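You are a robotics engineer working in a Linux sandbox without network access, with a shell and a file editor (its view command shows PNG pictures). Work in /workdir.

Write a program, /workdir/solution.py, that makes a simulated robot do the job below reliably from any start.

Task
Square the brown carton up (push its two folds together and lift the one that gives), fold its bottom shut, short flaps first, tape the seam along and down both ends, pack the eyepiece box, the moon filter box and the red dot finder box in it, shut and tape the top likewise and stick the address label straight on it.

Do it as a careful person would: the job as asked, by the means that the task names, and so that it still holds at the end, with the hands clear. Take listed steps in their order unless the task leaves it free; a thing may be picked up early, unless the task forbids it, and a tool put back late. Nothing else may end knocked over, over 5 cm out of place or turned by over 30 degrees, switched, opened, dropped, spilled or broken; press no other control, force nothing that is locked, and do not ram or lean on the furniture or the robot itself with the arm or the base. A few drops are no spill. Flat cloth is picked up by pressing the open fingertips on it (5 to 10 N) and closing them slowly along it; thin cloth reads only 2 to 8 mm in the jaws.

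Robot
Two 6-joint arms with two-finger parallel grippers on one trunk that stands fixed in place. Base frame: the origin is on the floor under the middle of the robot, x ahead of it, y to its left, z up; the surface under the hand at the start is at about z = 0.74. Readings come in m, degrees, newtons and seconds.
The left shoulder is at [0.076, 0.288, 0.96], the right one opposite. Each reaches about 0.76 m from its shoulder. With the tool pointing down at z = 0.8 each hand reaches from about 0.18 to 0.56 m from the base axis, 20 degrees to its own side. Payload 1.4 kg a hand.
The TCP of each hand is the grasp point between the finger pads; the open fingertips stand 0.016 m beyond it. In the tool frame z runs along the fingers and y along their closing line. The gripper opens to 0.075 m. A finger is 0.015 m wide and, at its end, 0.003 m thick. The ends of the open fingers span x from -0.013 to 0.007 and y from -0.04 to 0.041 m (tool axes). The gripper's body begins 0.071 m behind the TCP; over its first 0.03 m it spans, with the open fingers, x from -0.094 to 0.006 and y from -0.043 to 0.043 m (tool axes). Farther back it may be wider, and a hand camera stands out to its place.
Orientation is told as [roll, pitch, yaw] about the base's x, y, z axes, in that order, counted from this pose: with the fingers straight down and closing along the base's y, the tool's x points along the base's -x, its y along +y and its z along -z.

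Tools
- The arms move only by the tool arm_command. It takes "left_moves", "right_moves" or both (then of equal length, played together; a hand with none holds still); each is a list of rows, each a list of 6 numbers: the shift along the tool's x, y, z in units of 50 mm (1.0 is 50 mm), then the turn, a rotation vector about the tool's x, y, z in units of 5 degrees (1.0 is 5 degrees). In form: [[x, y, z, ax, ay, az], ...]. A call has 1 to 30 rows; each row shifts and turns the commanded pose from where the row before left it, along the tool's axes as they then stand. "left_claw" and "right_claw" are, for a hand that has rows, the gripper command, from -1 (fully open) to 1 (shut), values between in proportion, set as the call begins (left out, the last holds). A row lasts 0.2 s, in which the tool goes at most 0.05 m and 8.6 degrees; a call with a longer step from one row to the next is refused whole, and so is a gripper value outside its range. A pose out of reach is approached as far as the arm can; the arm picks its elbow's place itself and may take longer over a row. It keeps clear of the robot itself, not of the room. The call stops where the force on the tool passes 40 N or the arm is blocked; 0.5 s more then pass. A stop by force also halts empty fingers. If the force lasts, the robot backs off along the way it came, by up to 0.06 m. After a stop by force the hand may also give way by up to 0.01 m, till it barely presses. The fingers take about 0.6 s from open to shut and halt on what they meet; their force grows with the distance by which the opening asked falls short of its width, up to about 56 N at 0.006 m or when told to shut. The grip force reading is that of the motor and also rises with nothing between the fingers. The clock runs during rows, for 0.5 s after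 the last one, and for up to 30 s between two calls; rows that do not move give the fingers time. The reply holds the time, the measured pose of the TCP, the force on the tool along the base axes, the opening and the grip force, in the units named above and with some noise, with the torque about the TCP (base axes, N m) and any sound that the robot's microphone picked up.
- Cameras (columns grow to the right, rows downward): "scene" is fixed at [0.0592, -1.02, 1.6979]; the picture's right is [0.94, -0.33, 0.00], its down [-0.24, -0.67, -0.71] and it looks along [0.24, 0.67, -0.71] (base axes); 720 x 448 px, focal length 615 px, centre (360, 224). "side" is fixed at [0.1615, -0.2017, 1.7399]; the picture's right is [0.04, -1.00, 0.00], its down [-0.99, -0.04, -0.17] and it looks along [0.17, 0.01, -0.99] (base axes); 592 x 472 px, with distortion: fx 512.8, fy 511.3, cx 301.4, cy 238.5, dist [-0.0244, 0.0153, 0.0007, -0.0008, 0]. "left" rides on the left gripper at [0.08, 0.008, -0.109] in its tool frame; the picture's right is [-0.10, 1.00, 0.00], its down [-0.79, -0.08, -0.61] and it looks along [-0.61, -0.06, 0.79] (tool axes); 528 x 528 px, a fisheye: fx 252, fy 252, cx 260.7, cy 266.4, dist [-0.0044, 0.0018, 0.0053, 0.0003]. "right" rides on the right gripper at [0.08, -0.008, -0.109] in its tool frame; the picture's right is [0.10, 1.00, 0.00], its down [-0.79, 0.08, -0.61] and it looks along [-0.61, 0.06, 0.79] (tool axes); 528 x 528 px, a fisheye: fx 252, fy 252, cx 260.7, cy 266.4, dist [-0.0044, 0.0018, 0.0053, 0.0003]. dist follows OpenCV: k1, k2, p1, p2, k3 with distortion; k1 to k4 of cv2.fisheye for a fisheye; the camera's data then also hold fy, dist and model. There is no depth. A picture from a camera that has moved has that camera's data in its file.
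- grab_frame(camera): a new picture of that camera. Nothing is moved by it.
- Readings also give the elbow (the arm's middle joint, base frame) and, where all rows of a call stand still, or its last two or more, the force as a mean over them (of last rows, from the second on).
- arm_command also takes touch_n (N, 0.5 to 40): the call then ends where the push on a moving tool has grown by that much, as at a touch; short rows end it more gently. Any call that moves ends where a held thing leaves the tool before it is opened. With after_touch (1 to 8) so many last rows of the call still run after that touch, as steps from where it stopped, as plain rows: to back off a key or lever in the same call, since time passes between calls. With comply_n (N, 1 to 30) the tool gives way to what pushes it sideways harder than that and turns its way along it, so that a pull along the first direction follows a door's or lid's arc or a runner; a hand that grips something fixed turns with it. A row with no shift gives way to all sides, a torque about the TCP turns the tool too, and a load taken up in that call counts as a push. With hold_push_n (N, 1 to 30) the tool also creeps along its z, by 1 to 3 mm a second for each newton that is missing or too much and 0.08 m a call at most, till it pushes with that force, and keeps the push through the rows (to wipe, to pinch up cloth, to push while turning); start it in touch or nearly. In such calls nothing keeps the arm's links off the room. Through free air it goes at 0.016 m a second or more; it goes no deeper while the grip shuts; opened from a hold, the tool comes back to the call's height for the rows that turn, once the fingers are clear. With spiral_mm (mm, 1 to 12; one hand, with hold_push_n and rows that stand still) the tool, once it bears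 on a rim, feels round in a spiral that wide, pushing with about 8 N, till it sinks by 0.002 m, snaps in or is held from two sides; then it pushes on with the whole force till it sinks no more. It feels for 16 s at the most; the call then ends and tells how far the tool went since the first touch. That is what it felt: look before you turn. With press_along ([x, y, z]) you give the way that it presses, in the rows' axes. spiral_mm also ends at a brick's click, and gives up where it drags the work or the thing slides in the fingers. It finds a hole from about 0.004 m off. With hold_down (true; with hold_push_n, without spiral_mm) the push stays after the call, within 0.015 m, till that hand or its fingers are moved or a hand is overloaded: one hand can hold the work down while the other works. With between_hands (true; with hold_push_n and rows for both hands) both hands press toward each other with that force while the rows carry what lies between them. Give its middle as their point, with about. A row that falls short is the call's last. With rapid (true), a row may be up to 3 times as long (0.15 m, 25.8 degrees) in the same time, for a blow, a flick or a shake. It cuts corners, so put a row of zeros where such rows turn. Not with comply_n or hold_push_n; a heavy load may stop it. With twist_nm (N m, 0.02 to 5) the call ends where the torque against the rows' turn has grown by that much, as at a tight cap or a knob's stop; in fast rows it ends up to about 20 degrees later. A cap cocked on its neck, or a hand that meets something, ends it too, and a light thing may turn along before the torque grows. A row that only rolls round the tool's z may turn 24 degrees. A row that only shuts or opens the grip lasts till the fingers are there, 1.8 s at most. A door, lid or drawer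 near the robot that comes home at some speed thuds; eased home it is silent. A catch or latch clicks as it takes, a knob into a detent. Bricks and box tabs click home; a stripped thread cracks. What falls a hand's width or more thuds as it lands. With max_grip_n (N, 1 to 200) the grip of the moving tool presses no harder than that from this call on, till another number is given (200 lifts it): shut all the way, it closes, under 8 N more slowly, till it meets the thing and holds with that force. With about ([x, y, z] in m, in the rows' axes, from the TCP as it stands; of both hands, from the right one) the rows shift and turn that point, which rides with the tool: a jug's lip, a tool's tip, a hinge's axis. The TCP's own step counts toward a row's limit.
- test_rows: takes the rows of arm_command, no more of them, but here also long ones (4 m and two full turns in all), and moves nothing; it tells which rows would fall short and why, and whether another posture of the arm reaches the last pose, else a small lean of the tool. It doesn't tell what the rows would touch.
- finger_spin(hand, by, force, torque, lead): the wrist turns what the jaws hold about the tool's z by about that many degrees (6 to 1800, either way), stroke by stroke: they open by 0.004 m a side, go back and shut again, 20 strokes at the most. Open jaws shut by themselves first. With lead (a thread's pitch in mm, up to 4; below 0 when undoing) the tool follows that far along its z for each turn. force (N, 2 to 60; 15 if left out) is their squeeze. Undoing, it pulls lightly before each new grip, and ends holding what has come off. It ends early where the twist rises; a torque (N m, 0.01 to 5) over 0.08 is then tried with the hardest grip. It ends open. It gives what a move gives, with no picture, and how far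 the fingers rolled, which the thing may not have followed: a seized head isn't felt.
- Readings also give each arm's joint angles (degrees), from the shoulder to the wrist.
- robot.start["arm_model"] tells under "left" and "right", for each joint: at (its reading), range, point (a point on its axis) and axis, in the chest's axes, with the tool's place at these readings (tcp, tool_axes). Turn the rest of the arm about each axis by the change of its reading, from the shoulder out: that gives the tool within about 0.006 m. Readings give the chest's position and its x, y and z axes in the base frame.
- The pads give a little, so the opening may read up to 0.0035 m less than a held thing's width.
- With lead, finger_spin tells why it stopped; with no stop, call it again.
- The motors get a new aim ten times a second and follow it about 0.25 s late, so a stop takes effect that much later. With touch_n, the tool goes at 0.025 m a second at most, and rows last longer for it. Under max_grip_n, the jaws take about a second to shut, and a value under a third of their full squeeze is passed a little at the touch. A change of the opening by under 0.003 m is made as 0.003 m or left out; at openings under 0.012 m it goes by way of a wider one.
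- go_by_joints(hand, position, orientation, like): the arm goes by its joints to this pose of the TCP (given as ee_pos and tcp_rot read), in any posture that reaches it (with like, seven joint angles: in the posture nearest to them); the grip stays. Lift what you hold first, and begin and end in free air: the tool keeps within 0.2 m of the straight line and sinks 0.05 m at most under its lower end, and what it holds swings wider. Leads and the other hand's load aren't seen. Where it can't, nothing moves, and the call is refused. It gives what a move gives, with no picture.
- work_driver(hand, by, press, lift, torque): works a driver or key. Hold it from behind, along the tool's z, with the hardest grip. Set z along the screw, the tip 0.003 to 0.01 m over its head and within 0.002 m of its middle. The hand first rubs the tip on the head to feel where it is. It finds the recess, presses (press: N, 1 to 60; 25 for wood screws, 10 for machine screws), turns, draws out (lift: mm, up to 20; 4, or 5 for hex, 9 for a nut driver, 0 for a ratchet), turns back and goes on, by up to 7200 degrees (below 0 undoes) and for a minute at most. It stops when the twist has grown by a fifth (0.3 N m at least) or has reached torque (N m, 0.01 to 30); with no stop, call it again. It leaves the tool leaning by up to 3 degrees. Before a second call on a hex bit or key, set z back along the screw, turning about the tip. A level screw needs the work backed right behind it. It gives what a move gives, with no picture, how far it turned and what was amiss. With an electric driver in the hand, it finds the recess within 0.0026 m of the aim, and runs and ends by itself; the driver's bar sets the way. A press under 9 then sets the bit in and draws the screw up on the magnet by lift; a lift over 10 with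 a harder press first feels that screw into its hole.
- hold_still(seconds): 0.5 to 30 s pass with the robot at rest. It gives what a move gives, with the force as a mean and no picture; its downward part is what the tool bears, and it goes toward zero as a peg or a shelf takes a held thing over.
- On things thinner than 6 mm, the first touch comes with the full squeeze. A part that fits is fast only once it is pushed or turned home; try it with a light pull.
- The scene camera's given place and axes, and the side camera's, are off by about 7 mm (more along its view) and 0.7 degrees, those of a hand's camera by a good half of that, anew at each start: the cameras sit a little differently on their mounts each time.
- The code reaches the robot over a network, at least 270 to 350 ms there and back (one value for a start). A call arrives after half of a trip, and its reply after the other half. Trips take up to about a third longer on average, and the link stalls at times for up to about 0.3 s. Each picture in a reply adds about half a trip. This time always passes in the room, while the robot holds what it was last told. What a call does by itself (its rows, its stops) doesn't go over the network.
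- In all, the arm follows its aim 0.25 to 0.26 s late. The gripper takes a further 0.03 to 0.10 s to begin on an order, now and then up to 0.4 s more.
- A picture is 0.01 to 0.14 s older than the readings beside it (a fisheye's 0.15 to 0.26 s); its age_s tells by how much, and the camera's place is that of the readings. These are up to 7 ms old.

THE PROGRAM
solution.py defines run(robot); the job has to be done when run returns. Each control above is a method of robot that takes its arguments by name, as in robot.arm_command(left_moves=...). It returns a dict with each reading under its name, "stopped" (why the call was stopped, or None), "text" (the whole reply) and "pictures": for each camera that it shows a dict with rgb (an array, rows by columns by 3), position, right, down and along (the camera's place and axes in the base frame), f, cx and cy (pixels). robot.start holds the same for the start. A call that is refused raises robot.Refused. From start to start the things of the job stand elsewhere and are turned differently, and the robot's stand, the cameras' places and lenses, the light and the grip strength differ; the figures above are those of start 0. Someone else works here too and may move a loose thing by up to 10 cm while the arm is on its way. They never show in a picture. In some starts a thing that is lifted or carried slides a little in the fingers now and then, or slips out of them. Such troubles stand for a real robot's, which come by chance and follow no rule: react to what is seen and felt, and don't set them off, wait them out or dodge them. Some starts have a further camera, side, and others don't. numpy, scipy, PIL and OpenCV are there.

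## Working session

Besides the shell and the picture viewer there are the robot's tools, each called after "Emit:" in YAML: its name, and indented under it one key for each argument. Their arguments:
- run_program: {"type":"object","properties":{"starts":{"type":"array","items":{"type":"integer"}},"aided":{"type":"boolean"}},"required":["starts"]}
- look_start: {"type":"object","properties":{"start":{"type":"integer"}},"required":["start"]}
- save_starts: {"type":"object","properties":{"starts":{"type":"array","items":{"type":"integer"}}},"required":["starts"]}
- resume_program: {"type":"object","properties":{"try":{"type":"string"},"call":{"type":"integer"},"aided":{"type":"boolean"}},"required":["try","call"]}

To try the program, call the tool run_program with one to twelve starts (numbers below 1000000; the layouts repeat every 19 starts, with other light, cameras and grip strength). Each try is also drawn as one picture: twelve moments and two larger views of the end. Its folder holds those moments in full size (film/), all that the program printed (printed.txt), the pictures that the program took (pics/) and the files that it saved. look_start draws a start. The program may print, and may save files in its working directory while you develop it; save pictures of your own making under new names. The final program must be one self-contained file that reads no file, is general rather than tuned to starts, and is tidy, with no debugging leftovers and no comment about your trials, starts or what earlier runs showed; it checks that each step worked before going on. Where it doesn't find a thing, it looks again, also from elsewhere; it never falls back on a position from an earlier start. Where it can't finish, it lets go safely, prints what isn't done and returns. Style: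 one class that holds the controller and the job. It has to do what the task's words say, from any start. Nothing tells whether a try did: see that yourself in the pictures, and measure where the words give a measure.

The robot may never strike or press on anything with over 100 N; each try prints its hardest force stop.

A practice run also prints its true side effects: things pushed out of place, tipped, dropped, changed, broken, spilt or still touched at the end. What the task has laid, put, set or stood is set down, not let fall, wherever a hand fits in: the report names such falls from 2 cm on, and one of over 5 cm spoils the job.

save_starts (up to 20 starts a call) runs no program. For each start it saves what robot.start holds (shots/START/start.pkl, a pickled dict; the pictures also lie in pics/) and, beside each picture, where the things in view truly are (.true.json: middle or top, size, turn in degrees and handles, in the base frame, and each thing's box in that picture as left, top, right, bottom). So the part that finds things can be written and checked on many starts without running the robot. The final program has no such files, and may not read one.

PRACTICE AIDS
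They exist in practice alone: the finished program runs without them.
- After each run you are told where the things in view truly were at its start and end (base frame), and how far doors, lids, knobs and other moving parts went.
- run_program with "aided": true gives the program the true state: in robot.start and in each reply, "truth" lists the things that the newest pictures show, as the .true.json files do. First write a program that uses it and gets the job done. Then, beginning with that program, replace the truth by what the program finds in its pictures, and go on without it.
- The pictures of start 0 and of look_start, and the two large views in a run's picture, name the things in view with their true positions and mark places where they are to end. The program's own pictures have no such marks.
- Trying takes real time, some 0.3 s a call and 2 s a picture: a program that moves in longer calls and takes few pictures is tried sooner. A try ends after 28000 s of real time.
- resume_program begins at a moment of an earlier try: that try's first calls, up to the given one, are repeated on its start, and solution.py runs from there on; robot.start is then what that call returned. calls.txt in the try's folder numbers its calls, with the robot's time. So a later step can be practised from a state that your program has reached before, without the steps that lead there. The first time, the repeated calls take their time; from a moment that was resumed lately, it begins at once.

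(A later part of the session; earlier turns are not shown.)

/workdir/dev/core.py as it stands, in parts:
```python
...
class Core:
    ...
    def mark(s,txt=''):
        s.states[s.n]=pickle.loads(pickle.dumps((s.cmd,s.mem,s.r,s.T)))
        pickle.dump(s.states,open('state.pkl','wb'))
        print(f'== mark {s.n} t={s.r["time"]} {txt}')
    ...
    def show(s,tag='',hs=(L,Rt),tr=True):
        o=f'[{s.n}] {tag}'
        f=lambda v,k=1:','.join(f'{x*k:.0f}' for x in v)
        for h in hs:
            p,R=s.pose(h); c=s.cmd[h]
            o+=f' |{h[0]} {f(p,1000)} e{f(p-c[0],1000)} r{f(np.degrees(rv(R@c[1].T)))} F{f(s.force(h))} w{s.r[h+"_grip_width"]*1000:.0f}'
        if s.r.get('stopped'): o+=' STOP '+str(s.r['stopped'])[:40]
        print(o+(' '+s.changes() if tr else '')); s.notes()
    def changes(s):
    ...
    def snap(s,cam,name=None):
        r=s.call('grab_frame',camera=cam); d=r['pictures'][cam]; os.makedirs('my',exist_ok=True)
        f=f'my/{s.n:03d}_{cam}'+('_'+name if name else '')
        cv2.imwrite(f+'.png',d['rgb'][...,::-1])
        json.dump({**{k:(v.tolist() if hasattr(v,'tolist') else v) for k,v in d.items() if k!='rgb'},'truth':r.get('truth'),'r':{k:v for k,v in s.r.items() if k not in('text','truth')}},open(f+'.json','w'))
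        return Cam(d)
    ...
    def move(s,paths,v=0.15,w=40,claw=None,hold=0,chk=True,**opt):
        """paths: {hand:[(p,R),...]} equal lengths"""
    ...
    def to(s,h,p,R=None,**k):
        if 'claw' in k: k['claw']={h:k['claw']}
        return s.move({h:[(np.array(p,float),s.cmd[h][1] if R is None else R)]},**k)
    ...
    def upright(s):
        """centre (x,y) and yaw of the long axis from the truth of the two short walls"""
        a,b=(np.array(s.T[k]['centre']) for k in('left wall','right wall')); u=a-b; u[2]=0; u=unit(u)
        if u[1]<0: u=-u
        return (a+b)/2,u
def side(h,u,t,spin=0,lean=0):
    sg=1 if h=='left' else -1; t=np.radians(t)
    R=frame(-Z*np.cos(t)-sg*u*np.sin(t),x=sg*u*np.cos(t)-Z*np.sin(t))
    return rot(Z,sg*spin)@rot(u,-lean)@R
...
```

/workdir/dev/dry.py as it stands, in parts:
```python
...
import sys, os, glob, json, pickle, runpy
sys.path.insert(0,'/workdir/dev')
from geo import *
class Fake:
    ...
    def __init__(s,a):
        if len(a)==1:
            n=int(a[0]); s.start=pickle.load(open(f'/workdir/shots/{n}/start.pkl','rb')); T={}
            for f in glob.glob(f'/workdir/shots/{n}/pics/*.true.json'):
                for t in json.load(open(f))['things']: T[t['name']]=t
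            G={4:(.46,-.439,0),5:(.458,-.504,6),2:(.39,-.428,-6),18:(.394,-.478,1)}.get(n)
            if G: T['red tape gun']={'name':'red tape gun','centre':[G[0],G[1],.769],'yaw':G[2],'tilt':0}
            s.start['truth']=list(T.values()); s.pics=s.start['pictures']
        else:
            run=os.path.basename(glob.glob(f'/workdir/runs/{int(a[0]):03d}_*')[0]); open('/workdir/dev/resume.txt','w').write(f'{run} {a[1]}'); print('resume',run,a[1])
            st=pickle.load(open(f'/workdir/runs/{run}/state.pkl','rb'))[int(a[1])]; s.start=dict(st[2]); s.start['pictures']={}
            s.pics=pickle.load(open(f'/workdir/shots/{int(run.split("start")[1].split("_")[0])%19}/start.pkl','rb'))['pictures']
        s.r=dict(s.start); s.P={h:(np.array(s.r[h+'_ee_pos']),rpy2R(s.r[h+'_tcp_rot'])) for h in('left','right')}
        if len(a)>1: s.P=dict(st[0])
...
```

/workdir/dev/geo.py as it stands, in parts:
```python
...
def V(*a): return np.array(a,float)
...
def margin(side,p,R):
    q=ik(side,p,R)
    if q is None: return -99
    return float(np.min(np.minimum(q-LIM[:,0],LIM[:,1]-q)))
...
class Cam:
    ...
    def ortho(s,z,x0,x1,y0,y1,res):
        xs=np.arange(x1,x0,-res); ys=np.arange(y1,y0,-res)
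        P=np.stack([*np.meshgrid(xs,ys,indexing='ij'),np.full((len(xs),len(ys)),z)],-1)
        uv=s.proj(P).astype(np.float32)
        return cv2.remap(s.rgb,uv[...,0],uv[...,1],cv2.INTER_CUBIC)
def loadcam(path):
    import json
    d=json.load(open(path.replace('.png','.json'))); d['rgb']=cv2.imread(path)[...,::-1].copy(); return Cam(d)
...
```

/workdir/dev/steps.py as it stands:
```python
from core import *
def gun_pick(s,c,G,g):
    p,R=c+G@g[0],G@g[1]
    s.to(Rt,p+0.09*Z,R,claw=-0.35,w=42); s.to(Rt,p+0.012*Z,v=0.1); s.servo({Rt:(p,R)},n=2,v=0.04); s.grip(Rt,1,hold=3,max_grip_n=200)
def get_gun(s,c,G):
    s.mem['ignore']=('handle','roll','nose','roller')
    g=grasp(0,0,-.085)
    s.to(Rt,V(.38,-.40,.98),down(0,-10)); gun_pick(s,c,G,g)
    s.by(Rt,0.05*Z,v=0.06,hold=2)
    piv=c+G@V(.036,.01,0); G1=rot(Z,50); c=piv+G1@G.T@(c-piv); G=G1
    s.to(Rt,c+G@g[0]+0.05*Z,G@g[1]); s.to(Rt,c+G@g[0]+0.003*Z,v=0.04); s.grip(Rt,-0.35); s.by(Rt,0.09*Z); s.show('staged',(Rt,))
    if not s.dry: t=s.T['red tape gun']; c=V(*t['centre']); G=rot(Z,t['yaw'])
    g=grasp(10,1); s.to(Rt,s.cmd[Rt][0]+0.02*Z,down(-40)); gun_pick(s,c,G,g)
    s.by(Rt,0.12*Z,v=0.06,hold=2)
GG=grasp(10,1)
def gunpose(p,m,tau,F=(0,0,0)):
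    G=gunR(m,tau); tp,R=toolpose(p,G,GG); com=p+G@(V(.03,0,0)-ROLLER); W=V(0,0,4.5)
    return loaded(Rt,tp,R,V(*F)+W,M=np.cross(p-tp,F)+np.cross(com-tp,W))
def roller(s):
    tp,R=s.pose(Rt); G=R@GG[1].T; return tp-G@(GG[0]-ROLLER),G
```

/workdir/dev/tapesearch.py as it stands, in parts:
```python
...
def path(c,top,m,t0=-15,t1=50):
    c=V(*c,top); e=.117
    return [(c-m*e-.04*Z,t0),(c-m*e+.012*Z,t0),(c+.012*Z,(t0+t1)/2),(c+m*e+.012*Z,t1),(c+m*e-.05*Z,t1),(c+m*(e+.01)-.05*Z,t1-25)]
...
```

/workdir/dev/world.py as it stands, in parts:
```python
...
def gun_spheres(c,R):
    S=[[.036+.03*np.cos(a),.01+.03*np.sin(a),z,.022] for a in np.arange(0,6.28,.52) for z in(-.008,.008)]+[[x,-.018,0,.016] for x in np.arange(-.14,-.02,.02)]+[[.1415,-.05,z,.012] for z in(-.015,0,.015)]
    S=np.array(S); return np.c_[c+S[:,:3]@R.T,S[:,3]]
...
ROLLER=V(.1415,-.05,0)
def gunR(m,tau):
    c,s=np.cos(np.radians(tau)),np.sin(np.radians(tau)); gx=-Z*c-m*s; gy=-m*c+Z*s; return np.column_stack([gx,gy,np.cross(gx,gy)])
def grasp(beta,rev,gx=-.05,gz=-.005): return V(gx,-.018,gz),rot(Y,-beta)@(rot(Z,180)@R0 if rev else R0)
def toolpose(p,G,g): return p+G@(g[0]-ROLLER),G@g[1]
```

View /workdir/v/m.png

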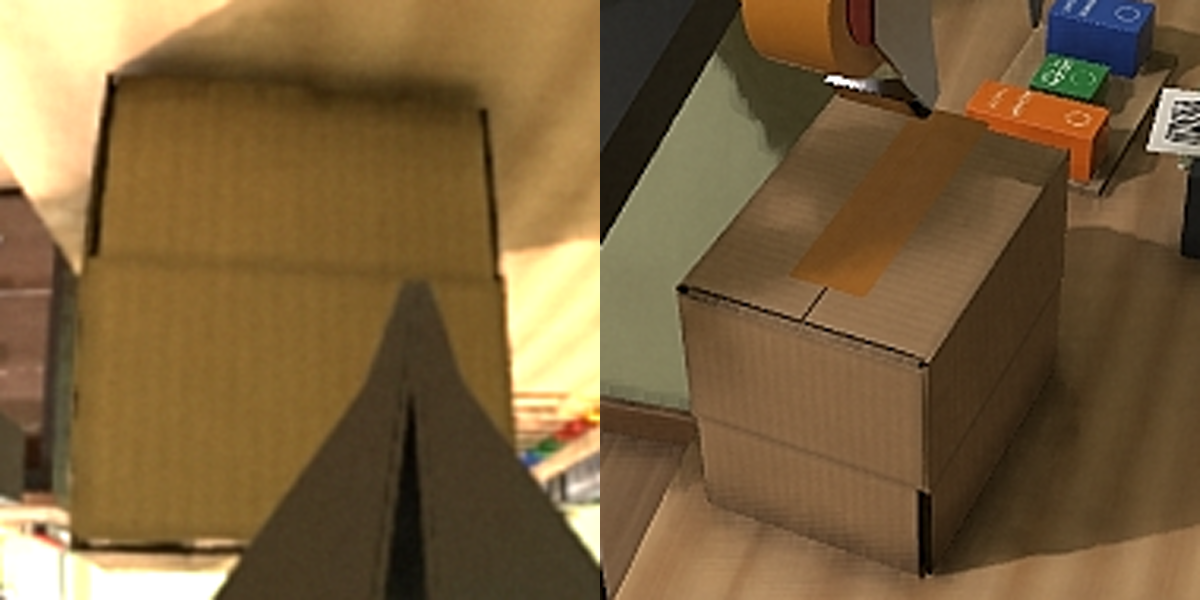

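```bash
cd /workdir
cat > solution.py <<'EOF'
import sys; sys.path.insert(0,'/workdir/dev')
from steps import *
import world
def run(robot):
    s=Core(robot); s.changes(); world.ROLLER[:]=(.1455,-.0355,0)
    c,u=s.upright(); c[2]=0; n=np.cross(u,Z); s.show('start')
    def go(a,z,tau,F=(0,0,0),tag='',**k):
        s.move({Rt:[gunpose(c+a*u+z*Z,u,tau,F)]},hold=1,**k); r,G=roller(s); r=r-c
        s.show(f'{tag} roller {V(r@u,r@n,r[2])*1000//1} tau {np.degrees(np.arcsin(-G[:,0]@u)):.0f}',(Rt,))
    T=39
    for a,z,F in((.093,.924,-2*Z),(.096,.924,-1*Z),(.099,.922,-Z),(.101,.918,-Z),(.10,.913,-Z),(.097,.908,-Z),(.093,.902,-Z),(.088,.896,-Z),(.082,.89,-Z),(.075,.883,-Z),(.068,.876,-Z)): go(a,z,T,F,'edge',v=.03)
    s.snap('scene'); go(.11,.885,T,v=.03); go(.11,.95,25); go(.0,.99,0); s.to(L,V(.42,.15,.90),side(L,u,40,20)); s.snap(L); s.snap('scene'); s.mark()
EOF
python3 dev/dry.py 40 193
```

```text
resume 040_start4 193
dry ok, t= 423.2
```

Emit:
resume_program:
  try: "040_start4"
  call: 193
  aided: true

```text
start 4: the program ran to its end; ended at 424 s after 18 calls; force stops 0; side effects: parcel gun is still touched; picture: runs/041_start4/film.png
truly, at the start (base frame, m): brown carton middle [0.44, -0.12, 0.742], turned -90.0 degrees; eyepiece box middle [0.439, 0.325, 0.771], turned -99.0 degrees; brown carton inside top [0.395, -0.12, 0.818], turned -90.0 degrees; moon filter box middle [0.428, 0.256, 0.761], turned -99.0 degrees; red dot finder box middle [0.417, 0.187, 0.769], turned -99.0 degrees; address label middle [0.564, 0.16, 0.815], turned -90.0 degrees; brown carton left bottom flap middle [0.355, -0.09, 0.748], turned to 0.0 degrees (shut 90.0, open 0.0); brown carton front bottom flap middle [0.351, -0.12, 0.742], turned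 to 0.0 degrees (shut 90.0, open 0.0); goods board middle [0.428, 0.256, 0.744], turned -99.0 degrees; brown carton left wall middle [0.44, -0.09, 0.748], turned to 2.0 degrees (shut 90.0, open 0.0); brown carton back bottom flap middle [0.351, -0.27, 0.751], turned to 0.0 degrees (shut 90.0, open 0.0); brown carton right bottom flap middle [0.355, -0.3, 0.744], turned to -0.0 degrees (shut 90.0, open 0.0); brown carton back wall middle [0.44, -0.27, 0.751], turned to 178.0 degrees (shut 90.0, open 0.0); brown carton left top flap middle [0.525, -0.09, 0.748], turned to 0.0 degrees (shut 90.0, open 0.0); brown carton front top flap middle [0.529, -0.12, 0.742], turned to 0.0 degrees (shut 90.0, open 0.0); brown carton right wall middle [0.44, -0.3, 0.744], turned to 2.0 degrees (shut 90.0, open 0.0)
truly, at the end (base frame, m): brown carton middle [0.3, -0.134, 0.866], turned -101.0 degrees; eyepiece box middle [0.439, 0.325, 0.771], turned -99.0 degrees; brown carton inside top [0.376, -0.149, 0.911], turned -101.0 degrees; moon filter box middle [0.428, 0.256, 0.761], turned -99.0 degrees; red dot finder box middle [0.417, 0.187, 0.769], turned -99.0 degrees; address label middle [0.564, 0.16, 0.815], turned -90.0 degrees; red tape gun middle [0.372, -0.143, 1.142], turned -95.0 degrees; goods board middle [0.428, 0.256, 0.744], turned -99.0 degrees; brown carton left wall middle [0.396, -0.044, 0.866], turned to 90.0 degrees (shut 90.0, open 0.0); label feeder middle [0.59, 0.16, 0.777], turned -90.0 degrees; brown carton left top flap middle [0.396, -0.045, 0.782], turned to 1.1 degrees (shut 90.0, open 0.0); brown carton left bottom flap middle [0.389, -0.082, 0.913], turned to 89.8 degrees (shut 90.0, open 0.0); brown carton back bottom flap middle [0.414, -0.156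, 0.917], turned to 90.1 degrees (shut 90.0, open 0.0); brown carton front bottom flap middle [0.338, -0.142, 0.917], turned to 90.1 degrees (shut 90.0, open 0.0); brown carton right bottom flap middle [0.362, -0.216, 0.913], turned to 89.8 degrees (shut 90.0, open 0.0); brown carton back wall middle [0.451, -0.164, 0.866], turned to 90.0 degrees (shut 90.0, open 0.0)
truly, parts that move: brown carton left bottom flap turns from 90 (shut) to 0 (open) degrees: 0 at the start, 0 to 90 on the way, 89.8 at the end; brown carton front bottom flap turns from 90 (shut) to 0 (open) degrees: 0 at the start, 0 to 90.2 on the way, 90.1 at the end; brown carton left wall turns from 90 (shut) to 0 (open) degrees: 2 at the start, 2 to 90 on the way, 90 at the end; brown carton back bottom flap turns from 90 (shut) to 0 (open) degrees: 0 at the start, 0 to 90.3 on the way, 90.1 at the end; brown carton right bottom flap turns from 90 (shut) to 0 (open) degrees: -0 at the start, -0 to 90 on the way, 89.8 at the end; brown carton back wall turns from 90 (shut) to 0 (open) degrees: 178 at the start, 90 to 178 on the way, 90 at the end; brown carton left top flap turns from 90 (shut) to 0 (open) degrees: 0 at the start, 0 to 1.1 on the way, 1.1 at the end; brown carton front top flap turns from 90 (shut) to 0 (open) degrees: 0 at the start, 0 to 1.3 on the way, 1.3 at the end
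[193] start |l 332,326,932 e2,-4,2 r-0,-1,-1 F1,-0,-2 w0 |r 428,86,1086 e1,-11,4 r-5,1,-1 F0,-3,-0 w22 
     > heard: rip
[194] edge roller [ 88.   2. 926.] tau 40 |r 428,86,1087 e5,3,-13 r-2,2,1 F0,2,-1 w22 
[195] edge roller [ 88.   2. 927.] tau 40 |r 428,86,1087 e5,4,-17 r-1,2,1 F-0,-2,-4 w22 G=407,47,1067,-101,91
[196] edge roller [ 96.   2. 926.] tau 39 |r 428,89,1090 e4,4,-13 r1,1,1 F-1,-4,-4 w22 G=408,50,1069,-101,91
[197] edge roller [ 97.   2. 926.] tau 39 |r 428,90,1090 e4,2,-9 r1,1,1 F0,-2,-2 w22 
[198] edge roller [101.   3. 914.] tau 38 |r 429,93,1078 e5,6,-15 r1,1,1 F0,1,-4 w22 C=305,-109,866,-100,90 G=409,54,1056,-100,91
[199] edge roller [100.   2. 901.] tau 39 |r 429,93,1066 e6,9,-23 r1,2,1 F-0,0,-4 w22 G=409,54,1044,-101,91
[200] edge roller [ 99.   2. 891.] tau 39 |r 429,93,1054 e7,13,-28 r1,2,1 F0,3,-4 w22 C=305,-111,866,-100,90 G=409,54,1032,-101,90
[201] edge roller [ 96.   2. 883.] tau 38 |r 428,88,1048 e7,13,-28 r1,2,1 F2,4,-3 w22 C=305,-113,866,-100,90 G=407,50,1025,-101,91
[202] edge roller [ 91.   1. 877.] tau 38 |r 426,83,1042 e5,13,-28 r1,1,1 F1,4,-4 w22 C=304,-118,866,-101,90 G=405,45,1019,-100,91
[203] edge roller [ 84.   1. 870.] tau 38 |r 424,76,1035 e5,12,-27 r1,1,1 F1,4,-4 w22 C=302,-125,866,-101,90 G=403,38,1013,-100,91
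[204] edge roller [ 75.   0. 864.] tau 38 |r 422,68,1029 e3,11,-27 r1,1,1 F-0,3,-4 w22 C=301,-133,866,-101,90 G=400,30,1006,-100,91
[206]  roller [109.   2. 888.] tau 39 |r 431,102,1052 e6,8,-19 r2,2,2 F-0,-3,-4 w22 G=411,62,1031,-101,90
[207]  roller [108.   3. 948.] tau 26 |r 422,62,1132 e5,9,-23 r-1,2,1 F0,1,-5 w22 G=401,31,1101,-100,91
[208]  roller [  5.   5. 995.] tau -1 |r 388,-127,1191 e3,5,-18 r-3,3,0 F0,1,-3 w22 G=372,-143,1145,-90,91
== mark 211 t=423.1
```

```bash
cd /workdir; ls runs/041_start4/my runs/041_start4/film; python3 -c "
import cv2,numpy as np
a=cv2.imread('runs/041_start4/my/210_left.png')[160:330,140:310]; a=np.clip(a*2.0,0,255).astype('uint8')
b=cv2.imread('runs/041_start4/my/211_scene.png')[110:300,260:450]
c=cv2.imread('runs/041_start4/my/205_scene.png')[70:260,280:470]
cv2.imwrite('v/m.png',np.hstack([cv2.resize(x,(500,500),interpolation=cv2.INTER_CUBIC) for x in (c,a,b)]))"
```

```text
runs/041_start4/film:
00_379s.png
01_379s.png
02_400s.png
03_400s.png
04_400s.png
05_413s.png
06_413s.png
07_424s.png
08_424s.png
09_424s.png
10_424s.png
11_424s.png

runs/041_start4/my:
205_scene.json
205_scene.png
210_left.json
210_left.png
211_scene.json
211_scene.png
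```

View /workdir/v/m.png

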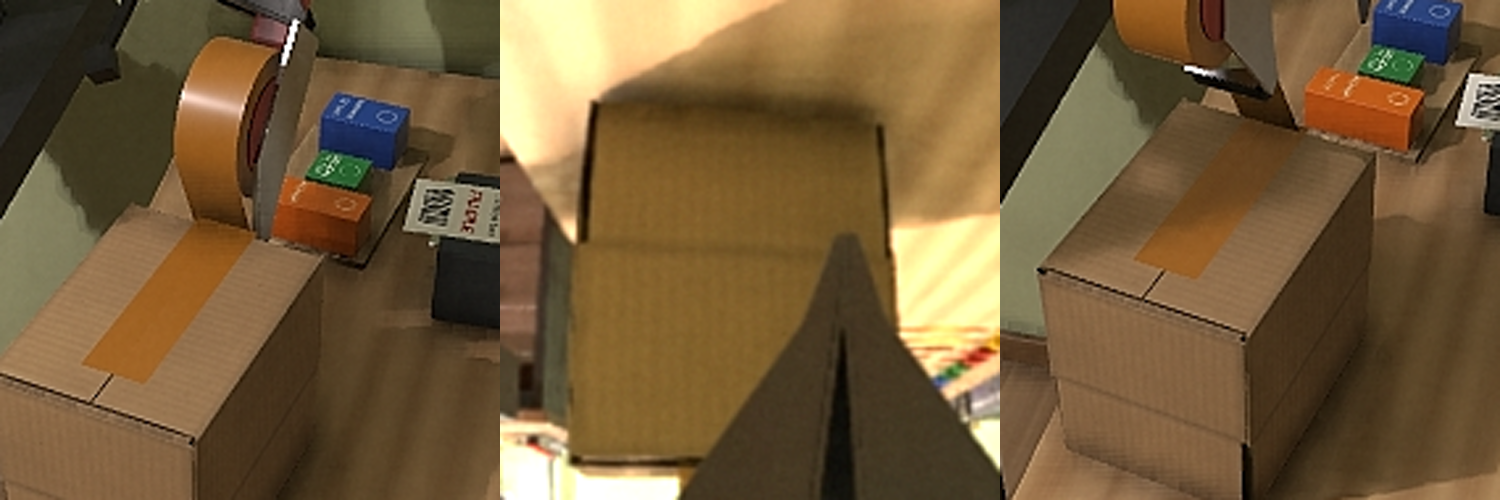

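```bash
cd /workdir
cat dev/tapesearch.py; cat > dev/holdsearch.py <<'EOF'
from world import *
import itertools,sys
def gun(p,m,tau,g):
    G=gunR(m,tau); tp,R=toolpose(p,G,g); return tp,R,gun_spheres(p-G@ROLLER,G)
def path(c,u,top):
    near=[(c-.1205*u+(top-.045)*Z,-10),(c-.115*u+(top+.008)*Z,-5)]
    mid=[(c+(top+.012)*Z,10)]
    far=[(c+.09*u+(top+.012)*Z,45),(c+.1205*u+(top-.0)*Z,48),(c+.1205*u+(top-.05)*Z,48)]
    return near,mid,far
if __name__=='__main__':
  for beta in (10,30):
    g=grasp(beta,1)
    for top in (.9205,.847):
      for psi in (75,90,105,120,135,150,165):
        u=V(np.cos(np.radians(psi)),np.sin(np.radians(psi)),0); o=[]
        for x in (.30,.34,.38,.42,.46):
          for y in (-.25,-.2,-.15,-.1,-.05,0):
            c=V(x,y,0); P=sum(path(c,u,top),[])
            m=min(margin('right',*gun(p,u,t,g)[:2]) for p,t in P)
            if m>3: o.append(f'({x:.2f},{y:.2f}):{m:.0f}')
        print(beta,top,psi,' '.join(o))
EOF
cd dev; python3 holdsearch.py
```

```text
import sys; sys.path.insert(0,'/workdir/dev')
from world import *
import itertools
ROLLER=V(.1415,-.05,0)
def gunR(m,tau):
    c,s=np.cos(np.radians(tau)),np.sin(np.radians(tau)); gx=-Z*c-m*s; gy=-m*c+Z*s; return np.column_stack([gx,gy,np.cross(gx,gy)])
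def grasp(beta,rev,gx=-.07): return V(gx,-.018,0),rot(Y,-beta)@(rot(Z,180)@R0 if rev else R0)
def toolpose(p,G,g): return p+G@(g[0]-ROLLER),G@g[1]
def path(c,top,m,t0=-15,t1=50):
    c=V(*c,top); e=.117
    return [(c-m*e-.04*Z,t0),(c-m*e+.012*Z,t0),(c+.012*Z,(t0+t1)/2),(c+m*e+.012*Z,t1),(c+m*e-.05*Z,t1),(c+m*(e+.01)-.05*Z,t1-25)]
if __name__=='__main__':
  for rev in (0,1):
    for beta in (-30,0,20,40,60):
        g=grasp(beta,rev); out={}
        for top in (.84,.915):
            res=[]
            for x,y,psi in itertools.product(np.arange(.28,.49,.04),np.arange(-.28,.09,.04),range(0,360,15)):
                m=rot(Z,psi)@X; mg=99; P=[toolpose(p,gunR(m,t),g) for p,t in path((x,y),top,m)]
                for q in P:
                    mg=min(mg,margin('right',*q))
                    if mg<3: break
                if mg<3: continue
                cl=min(min(clear('right',*q,.022,{'card':card(.58,-.15)}).values()) for q in P)
                if cl>.015: res.append((round(mg),round(x,2),round(y,2),psi,round(cl*1000)))
            res.sort(reverse=True); best={}
            for r in res: best.setdefault(r[3],r)
            print(rev,beta,top,len(res),[f'{r[3]}:{r[0]}@{r[1]},{r[2]}' for r in list(best.values())[:7]])
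10 0.9205 75 (0.30,-0.25):5 (0.34,-0.25):8 (0.34,-0.20):6 (0.38,-0.25):11 (0.38,-0.20):8 (0.42,-0.25):15 (0.42,-0.20):12 (0.46,-0.25):18 (0.46,-0.20):15
10 0.9205 90 (0.30,-0.25):8 (0.30,-0.20):6 (0.30,-0.15):6 (0.30,-0.10):5 (0.34,-0.25):13 (0.34,-0.20):11 (0.34,-0.15):9 (0.34,-0.10):8 (0.38,-0.25):18 (0.38,-0.20):15 (0.38,-0.15):13 (0.38,-0.10):11 (0.42,-0.25):23 (0.42,-0.20):19 (0.42,-0.15):17 (0.42,-0.10):15 (0.46,-0.25):27 (0.46,-0.20):24 (0.46,-0.15):21 (0.46,-0.10):18
10 0.9205 105 (0.30,-0.25):11 (0.30,-0.20):10 (0.30,-0.15):10 (0.30,-0.10):10 (0.30,-0.05):10 (0.30,0.00):9 (0.34,-0.25):18 (0.34,-0.20):16 (0.34,-0.15):15 (0.34,-0.10):14 (0.34,-0.05):14 (0.34,0.00):13 (0.38,-0.25):25 (0.38,-0.20):22 (0.38,-0.15):20 (0.38,-0.10):19 (0.38,-0.05):18 (0.38,0.00):17 (0.42,-0.25):31 (0.42,-0.20):28 (0.42,-0.15):25 (0.42,-0.10):24 (0.42,-0.05):22 (0.42,0.00):21 (0.46,-0.25):37 (0.46,-0.20):33 (0.46,-0.15):30 (0.46,-0.10):28 (0.46,-0.05):26 (0.46,0.00):19
10 0.9205 120 (0.30,-0.25):13 (0.30,-0.20):14 (0.30,-0.15):15 (0.30,-0.10):16 (0.30,-0.05):17 (0.30,0.00):17 (0.34,-0.25):20 (0.34,-0.20):22 (0.34,-0.15):22 (0.34,-0.10):22 (0.34,-0.05):22 (0.34,0.00):22 (0.38,-0.25):24 (0.38,-0.20):30 (0.38,-0.15):28 (0.38,-0.10):27 (0.38,-0.05):27 (0.38,0.00):26 (0.42,-0.25):26 (0.42,-0.20):33 (0.42,-0.15):35 (0.42,-0.10):33 (0.42,-0.05):32 (0.42,0.00):31 (0.46,-0.25):28 (0.46,-0.20):36 (0.46,-0.15):41 (0.46,-0.10):39 (0.46,-0.05):37 (0.46,0.00):35
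10 0.9205 135 (0.30,-0.25):10 (0.30,-0.20):16 (0.30,-0.15):20 (0.30,-0.10):22 (0.30,-0.05):24 (0.30,0.00):26 (0.34,-0.25):13 (0.34,-0.20):19 (0.34,-0.15):26 (0.34,-0.10):29 (0.34,-0.05):30 (0.34,0.00):31 (0.38,-0.25):12 (0.38,-0.20):19 (0.38,-0.15):27 (0.38,-0.10):35 (0.38,-0.05):37 (0.38,0.00):37 (0.42,-0.25):12 (0.42,-0.20):19 (0.42,-0.15):28 (0.42,-0.10):36 (0.42,-0.05):43 (0.42,0.00):42 (0.46,-0.25):14 (0.46,-0.20):21 (0.46,-0.15):29 (0.46,-0.10):36 (0.46,-0.05):43 (0.46,0.00):48
10 0.9205 150 (0.30,-0.20):10 (0.30,-0.15):16 (0.30,-0.10):23 (0.30,-0.05):31 (0.30,0.00):35 (0.34,-0.25):8 (0.34,-0.20):11 (0.34,-0.15):15 (0.34,-0.10):22 (0.34,-0.05):31 (0.34,0.00):38 (0.38,-0.25):6 (0.38,-0.20):9 (0.38,-0.15):13 (0.38,-0.10):21 (0.38,-0.05):30 (0.38,0.00):37 (0.42,-0.25):7 (0.42,-0.20):9 (0.42,-0.15):13 (0.42,-0.10):21 (0.42,-0.05):30 (0.42,0.00):36 (0.46,-0.25):8 (0.46,-0.20):10 (0.46,-0.15):14 (0.46,-0.10):22 (0.46,-0.05):30 (0.46,0.00):35
10 0.9205 165 (0.30,-0.15):10 (0.30,-0.10):13 (0.30,-0.05):18 (0.30,0.00):26 (0.34,-0.15):9 (0.34,-0.10):10 (0.34,-0.05):16 (0.34,0.00):23 (0.38,-0.15):8 (0.38,-0.10):9 (0.38,-0.05):15 (0.38,0.00):23 (0.42,-0.15):8 (0.42,-0.10):9 (0.42,-0.05):15 (0.42,0.00):23 (0.46,-0.05):17 (0.46,0.00):17
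10 0.847 75 (0.30,-0.25):5 (0.30,-0.20):4 (0.34,-0.25):8 (0.34,-0.20):6 (0.34,-0.15):5 (0.38,-0.25):10 (0.38,-0.20):7 (0.38,-0.15):6 (0.42,-0.25):14 (0.42,-0.20):11 (0.42,-0.15):9 (0.46,-0.25):18 (0.46,-0.20):15 (0.46,-0.15):12
10 0.847 90 (0.30,-0.25):8 (0.30,-0.20):6 (0.30,-0.15):6 (0.30,-0.10):5 (0.34,-0.25):13 (0.34,-0.20):11 (0.34,-0.15):8 (0.34,-0.10):7 (0.34,-0.05):7 (0.38,-0.25):18 (0.38,-0.20):15 (0.38,-0.15):12 (0.38,-0.10):11 (0.38,-0.05):10 (0.42,-0.25):23 (0.42,-0.20):19 (0.42,-0.15):17 (0.42,-0.10):15 (0.42,-0.05):13 (0.46,-0.25):27 (0.46,-0.20):24 (0.46,-0.15):21 (0.46,-0.10):18
10 0.847 105 (0.30,-0.25):11 (0.30,-0.20):10 (0.30,-0.15):10 (0.30,-0.10):9 (0.30,-0.05):8 (0.30,0.00):9 (0.34,-0.25):18 (0.34,-0.20):16 (0.34,-0.15):15 (0.34,-0.10):14 (0.34,-0.05):13 (0.34,0.00):13 (0.38,-0.25):25 (0.38,-0.20):22 (0.38,-0.15):20 (0.38,-0.10):19 (0.38,-0.05):18 (0.38,0.00):17 (0.42,-0.25):30 (0.42,-0.20):28 (0.42,-0.15):25 (0.42,-0.10):24 (0.42,-0.05):22 (0.42,0.00):21 (0.46,-0.25):34 (0.46,-0.20):33 (0.46,-0.15):30 (0.46,-0.10):28 (0.46,-0.05):26 (0.46,0.00):24
10 0.847 120 (0.30,-0.25):13 (0.30,-0.20):14 (0.30,-0.15):15 (0.30,-0.10):16 (0.30,-0.05):17 (0.30,0.00):17 (0.34,-0.25):15 (0.34,-0.20):22 (0.34,-0.15):22 (0.34,-0.10):22 (0.34,-0.05):22 (0.34,0.00):22 (0.38,-0.25):15 (0.38,-0.20):26 (0.38,-0.15):28 (0.38,-0.10):27 (0.38,-0.05):27 (0.38,0.00):26 (0.42,-0.25):17 (0.42,-0.20):28 (0.42,-0.15):34 (0.42,-0.10):33 (0.42,-0.05):32 (0.42,0.00):31 (0.46,-0.25):21 (0.46,-0.20):29 (0.46,-0.15):33 (0.46,-0.10):39 (0.46,-0.05):37 (0.46,0.00):35
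10 0.847 135 (0.30,-0.25):7 (0.30,-0.20):13 (0.30,-0.15):20 (0.30,-0.10):22 (0.30,-0.05):24 (0.30,0.00):26 (0.34,-0.20):9 (0.34,-0.15):20 (0.34,-0.10):28 (0.34,-0.05):30 (0.34,0.00):31 (0.38,-0.20):8 (0.38,-0.15):19 (0.38,-0.10):30 (0.38,-0.05):35 (0.38,0.00):37 (0.42,-0.20):9 (0.42,-0.15):20 (0.42,-0.10):29 (0.42,-0.05):33 (0.42,0.00):39 (0.46,-0.20):11 (0.46,-0.15):22 (0.46,-0.10):28 (0.46,-0.05):33 (0.46,0.00):38
10 0.847 150 (0.30,-0.25):5 (0.30,-0.15):7 (0.30,-0.10):16 (0.30,-0.05):26 (0.30,0.00):33 (0.34,-0.10):12 (0.34,-0.05):23 (0.34,0.00):30 (0.38,-0.10):11 (0.38,-0.05):22 (0.38,0.00):29 (0.42,-0.10):11 (0.42,-0.05):22 (0.42,0.00):28 (0.46,-0.15):3 (0.46,-0.10):13 (0.46,-0.05):24 (0.46,0.00):28
10 0.847 165 (0.30,-0.20):5 (0.30,-0.05):7 (0.30,0.00):17 (0.34,-0.05):4 (0.34,0.00):15 (0.38,-0.05):3 (0.38,0.00):14 (0.42,-0.05):4 (0.42,0.00):14 (0.46,-0.05):6 (0.46,0.00):16
30 0.9205 75 
30 0.9205 90 (0.38,-0.25):14 (0.42,-0.25):20 (0.46,-0.25):22
30 0.9205 105 (0.30,-0.25):5 (0.34,-0.25):18 (0.34,-0.20):15 (0.38,-0.25):21 (0.38,-0.20):19 (0.38,-0.15):18 (0.42,-0.25):24 (0.42,-0.20):22 (0.42,-0.15):21 (0.46,-0.25):27 (0.46,-0.20):25 (0.46,-0.15):23
30 0.9205 120 (0.30,-0.25):14 (0.30,-0.20):16 (0.30,-0.15):14 (0.30,-0.10):9 (0.34,-0.25):20 (0.34,-0.20):19 (0.34,-0.15):19 (0.34,-0.10):19 (0.34,-0.05):15 (0.38,-0.25):24 (0.38,-0.20):23 (0.38,-0.15):22 (0.38,-0.10):22 (0.38,-0.05):21 (0.42,-0.25):30 (0.42,-0.20):28 (0.42,-0.15):26 (0.42,-0.10):25 (0.42,-0.05):24 (0.46,-0.25):35 (0.46,-0.20):32 (0.46,-0.15):30 (0.46,-0.10):29 (0.46,-0.05):27
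30 0.9205 135 (0.30,-0.25):12 (0.30,-0.20):18 (0.30,-0.15):19 (0.30,-0.10):20 (0.30,-0.05):20 (0.30,0.00):21 (0.34,-0.25):17 (0.34,-0.20):22 (0.34,-0.15):22 (0.34,-0.10):23 (0.34,-0.05):23 (0.34,0.00):24 (0.38,-0.25):18 (0.38,-0.20):27 (0.38,-0.15):27 (0.38,-0.10):27 (0.38,-0.05):27 (0.38,0.00):27 (0.42,-0.25):14 (0.42,-0.20):28 (0.42,-0.15):33 (0.42,-0.10):32 (0.42,-0.05):32 (0.42,0.00):31 (0.46,-0.20):20 (0.46,-0.15):31 (0.46,-0.10):37 (0.46,-0.05):36 (0.46,0.00):35
30 0.9205 150 (0.30,-0.20):11 (0.30,-0.15):20 (0.30,-0.10):22 (0.30,-0.05):24 (0.30,0.00):26 (0.34,-0.20):10 (0.34,-0.15):24 (0.34,-0.10):28 (0.34,-0.05):29 (0.34,0.00):31 (0.38,-0.20):4 (0.38,-0.15):19 (0.38,-0.10):30 (0.38,-0.05):35 (0.38,0.00):36 (0.42,-0.10):20 (0.42,-0.05):27 (0.42,0.00):31
30 0.9205 165 (0.30,-0.15):5 (0.30,-0.10):19 (0.30,-0.05):29 (0.30,0.00):33 (0.34,-0.10):11 (0.34,-0.05):21 (0.34,0.00):27
30 0.847 75 
30 0.847 90 (0.30,-0.25):3 (0.34,-0.25):18 (0.38,-0.25):18 (0.38,-0.20):13 (0.42,-0.25):20 (0.42,-0.20):18 (0.46,-0.25):22 (0.46,-0.20):20
30 0.847 105 (0.30,-0.25):18 (0.30,-0.20):14 (0.30,-0.15):4 (0.34,-0.25):18 (0.34,-0.20):18 (0.34,-0.15):18 (0.38,-0.25):21 (0.38,-0.20):19 (0.38,-0.15):19 (0.38,-0.10):18 (0.42,-0.25):24 (0.42,-0.20):22 (0.42,-0.15):21 (0.42,-0.10):20 (0.46,-0.25):27 (0.46,-0.20):25 (0.46,-0.15):23 (0.46,-0.10):22
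30 0.847 120 (0.30,-0.25):18 (0.30,-0.20):18 (0.30,-0.15):18 (0.30,-0.10):18 (0.30,-0.05):18 (0.34,-0.25):20 (0.34,-0.20):19 (0.34,-0.15):19 (0.34,-0.10):19 (0.34,-0.05):19 (0.38,-0.25):24 (0.38,-0.20):23 (0.38,-0.15):22 (0.38,-0.10):22 (0.38,-0.05):21 (0.38,0.00):21 (0.42,-0.25):30 (0.42,-0.20):28 (0.42,-0.15):26 (0.42,-0.10):25 (0.42,-0.05):24 (0.42,0.00):24 (0.46,-0.25):35 (0.46,-0.20):32 (0.46,-0.15):30 (0.46,-0.10):29 (0.46,-0.05):27 (0.46,0.00):26
30 0.847 135 (0.30,-0.25):18 (0.30,-0.20):18 (0.30,-0.15):19 (0.30,-0.10):20 (0.30,-0.05):20 (0.30,0.00):21 (0.34,-0.25):20 (0.34,-0.20):22 (0.34,-0.15):22 (0.34,-0.10):23 (0.34,-0.05):23 (0.34,0.00):24 (0.38,-0.25):21 (0.38,-0.20):27 (0.38,-0.15):27 (0.38,-0.10):27 (0.38,-0.05):27 (0.38,0.00):27 (0.42,-0.25):19 (0.42,-0.20):28 (0.42,-0.15):33 (0.42,-0.10):32 (0.42,-0.05):32 (0.42,0.00):31 (0.46,-0.25):19 (0.46,-0.20):29 (0.46,-0.15):39 (0.46,-0.10):37 (0.46,-0.05):36 (0.46,0.00):35
30 0.847 150 (0.30,-0.25):9 (0.30,-0.20):18 (0.30,-0.15):20 (0.30,-0.10):22 (0.30,-0.05):24 (0.30,0.00):26 (0.34,-0.25):15 (0.34,-0.20):20 (0.34,-0.15):26 (0.34,-0.10):28 (0.34,-0.05):29 (0.34,0.00):31 (0.38,-0.25):9 (0.38,-0.20):14 (0.38,-0.15):21 (0.38,-0.10):31 (0.38,-0.05):35 (0.38,0.00):36 (0.42,-0.20):11 (0.42,-0.15):19 (0.42,-0.10):29 (0.42,-0.05):39 (0.42,0.00):41 (0.46,-0.15):19 (0.46,-0.10):29 (0.46,-0.05):39 (0.46,0.00):42
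30 0.847 165 (0.30,-0.20):8 (0.30,-0.15):20 (0.30,-0.10):23 (0.30,-0.05):29 (0.30,0.00):33 (0.34,-0.20):6 (0.34,-0.15):12 (0.34,-0.10):16 (0.34,-0.05):24 (0.34,0.00):33 (0.38,-0.15):7 (0.38,-0.10):12 (0.38,-0.05):20 (0.38,0.00):30
```

```bash
cd /workdir; cat > tools/layouts.py <<'EOF'
import sys,glob,json; sys.path.insert(0,'/workdir/dev')
from geo import *
ims=[]
for n in range(19):
    T={}
    for f in glob.glob(f'shots/{n}/pics/*.true.json'):
        for t in json.load(open(f))['things']: T[t['name']]=t
    g=lambda k:(f"{T[k]['centre'][0]:.3f},{T[k]['centre'][1]:+.3f},{T[k]['yaw']:.0f}" if k in T else '-')
    print(n,'C',g('brown carton'),'B',g('goods board'),'L',g('address label'),'G',g('red tape gun'),'side' if glob.glob(f'shots/{n}/pics/*side.png') else '')
    c=loadcam(glob.glob(f'shots/{n}/pics/*scene.png')[0]); o=np.ascontiguousarray(c.ortho(.74,.1,.8,-.7,.5,.003)[...,::-1])
    for x in np.arange(.2,.8,.1): cv2.line(o,(0,int((.8-x)/.003)),(8,int((.8-x)/.003)),(0,255,255),1)
    for y in np.arange(-.6,.5,.2): cv2.line(o,(int((.5-y)/.003),225),(int((.5-y)/.003),233),(0,255,255),1)
    cv2.putText(o,str(n),(12,18),0,.6,(0,255,255),2); ims.append(o)
ims.append(ims[0]*0)
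cv2.imwrite('v/m.png',np.vstack([np.hstack(ims[i:i+4]) for i in range(0,20,4)]))
EOF
python3 tools/layouts.py
```

```text
0 C 0.328,-0.199,-67 B 0.352,+0.061,-128 L 0.515,+0.108,-92 G - side
1 C 0.409,-0.209,-77 B 0.451,+0.083,121 L 0.626,+0.132,-101 G - side
2 C 0.363,-0.044,-88 B 0.358,+0.176,168 L 0.543,+0.246,-101 G - side
3 C 0.390,-0.070,-90 B 0.325,+0.185,93 L 0.514,+0.210,-90 G - side
4 C 0.440,-0.120,-90 B 0.428,+0.256,-99 L 0.564,+0.160,-90 G - side
5 C 0.406,-0.152,-72 B 0.416,+0.180,122 L 0.590,+0.117,-75 G - side
6 C 0.390,-0.170,-90 B 0.316,+0.088,167 L 0.514,+0.110,-90 G - side
7 C 0.497,-0.099,-75 B 0.449,+0.228,-101 L 0.611,+0.138,-60 G - side
8 C 0.440,-0.170,-90 B 0.358,+0.209,-180 L 0.564,+0.110,-90 G - side
9 C 0.384,-0.150,-79 B 0.401,+0.184,-53 L 0.596,+0.121,-103 G - side
10 C - B 0.355,+0.103,-86 L 0.564,+0.110,-90 G - side
11 C - B 0.426,+0.203,156 L 0.611,+0.180,-111 G - side
12 C 0.366,-0.108,-74 B - L 0.587,+0.248,-96 G - side
13 C 0.440,-0.170,-90 B 0.393,+0.213,-148 L 0.564,+0.110,-90 G - side
14 C 0.340,-0.120,-90 B 0.306,+0.165,178 L 0.464,+0.160,-90 G - side
15 C 0.296,-0.172,-90 B 0.295,+0.059,77 L 0.464,+0.139,-77 G - side
16 C 0.425,-0.110,-84 B 0.413,+0.295,-100 L 0.566,+0.200,-81 G - side
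17 C 0.390,-0.170,-90 B 0.331,+0.108,-153 L 0.514,+0.110,-90 G - side
18 C 0.328,-0.139,-64 B 0.326,+0.206,39 L 0.493,+0.209,-94 G - side
```

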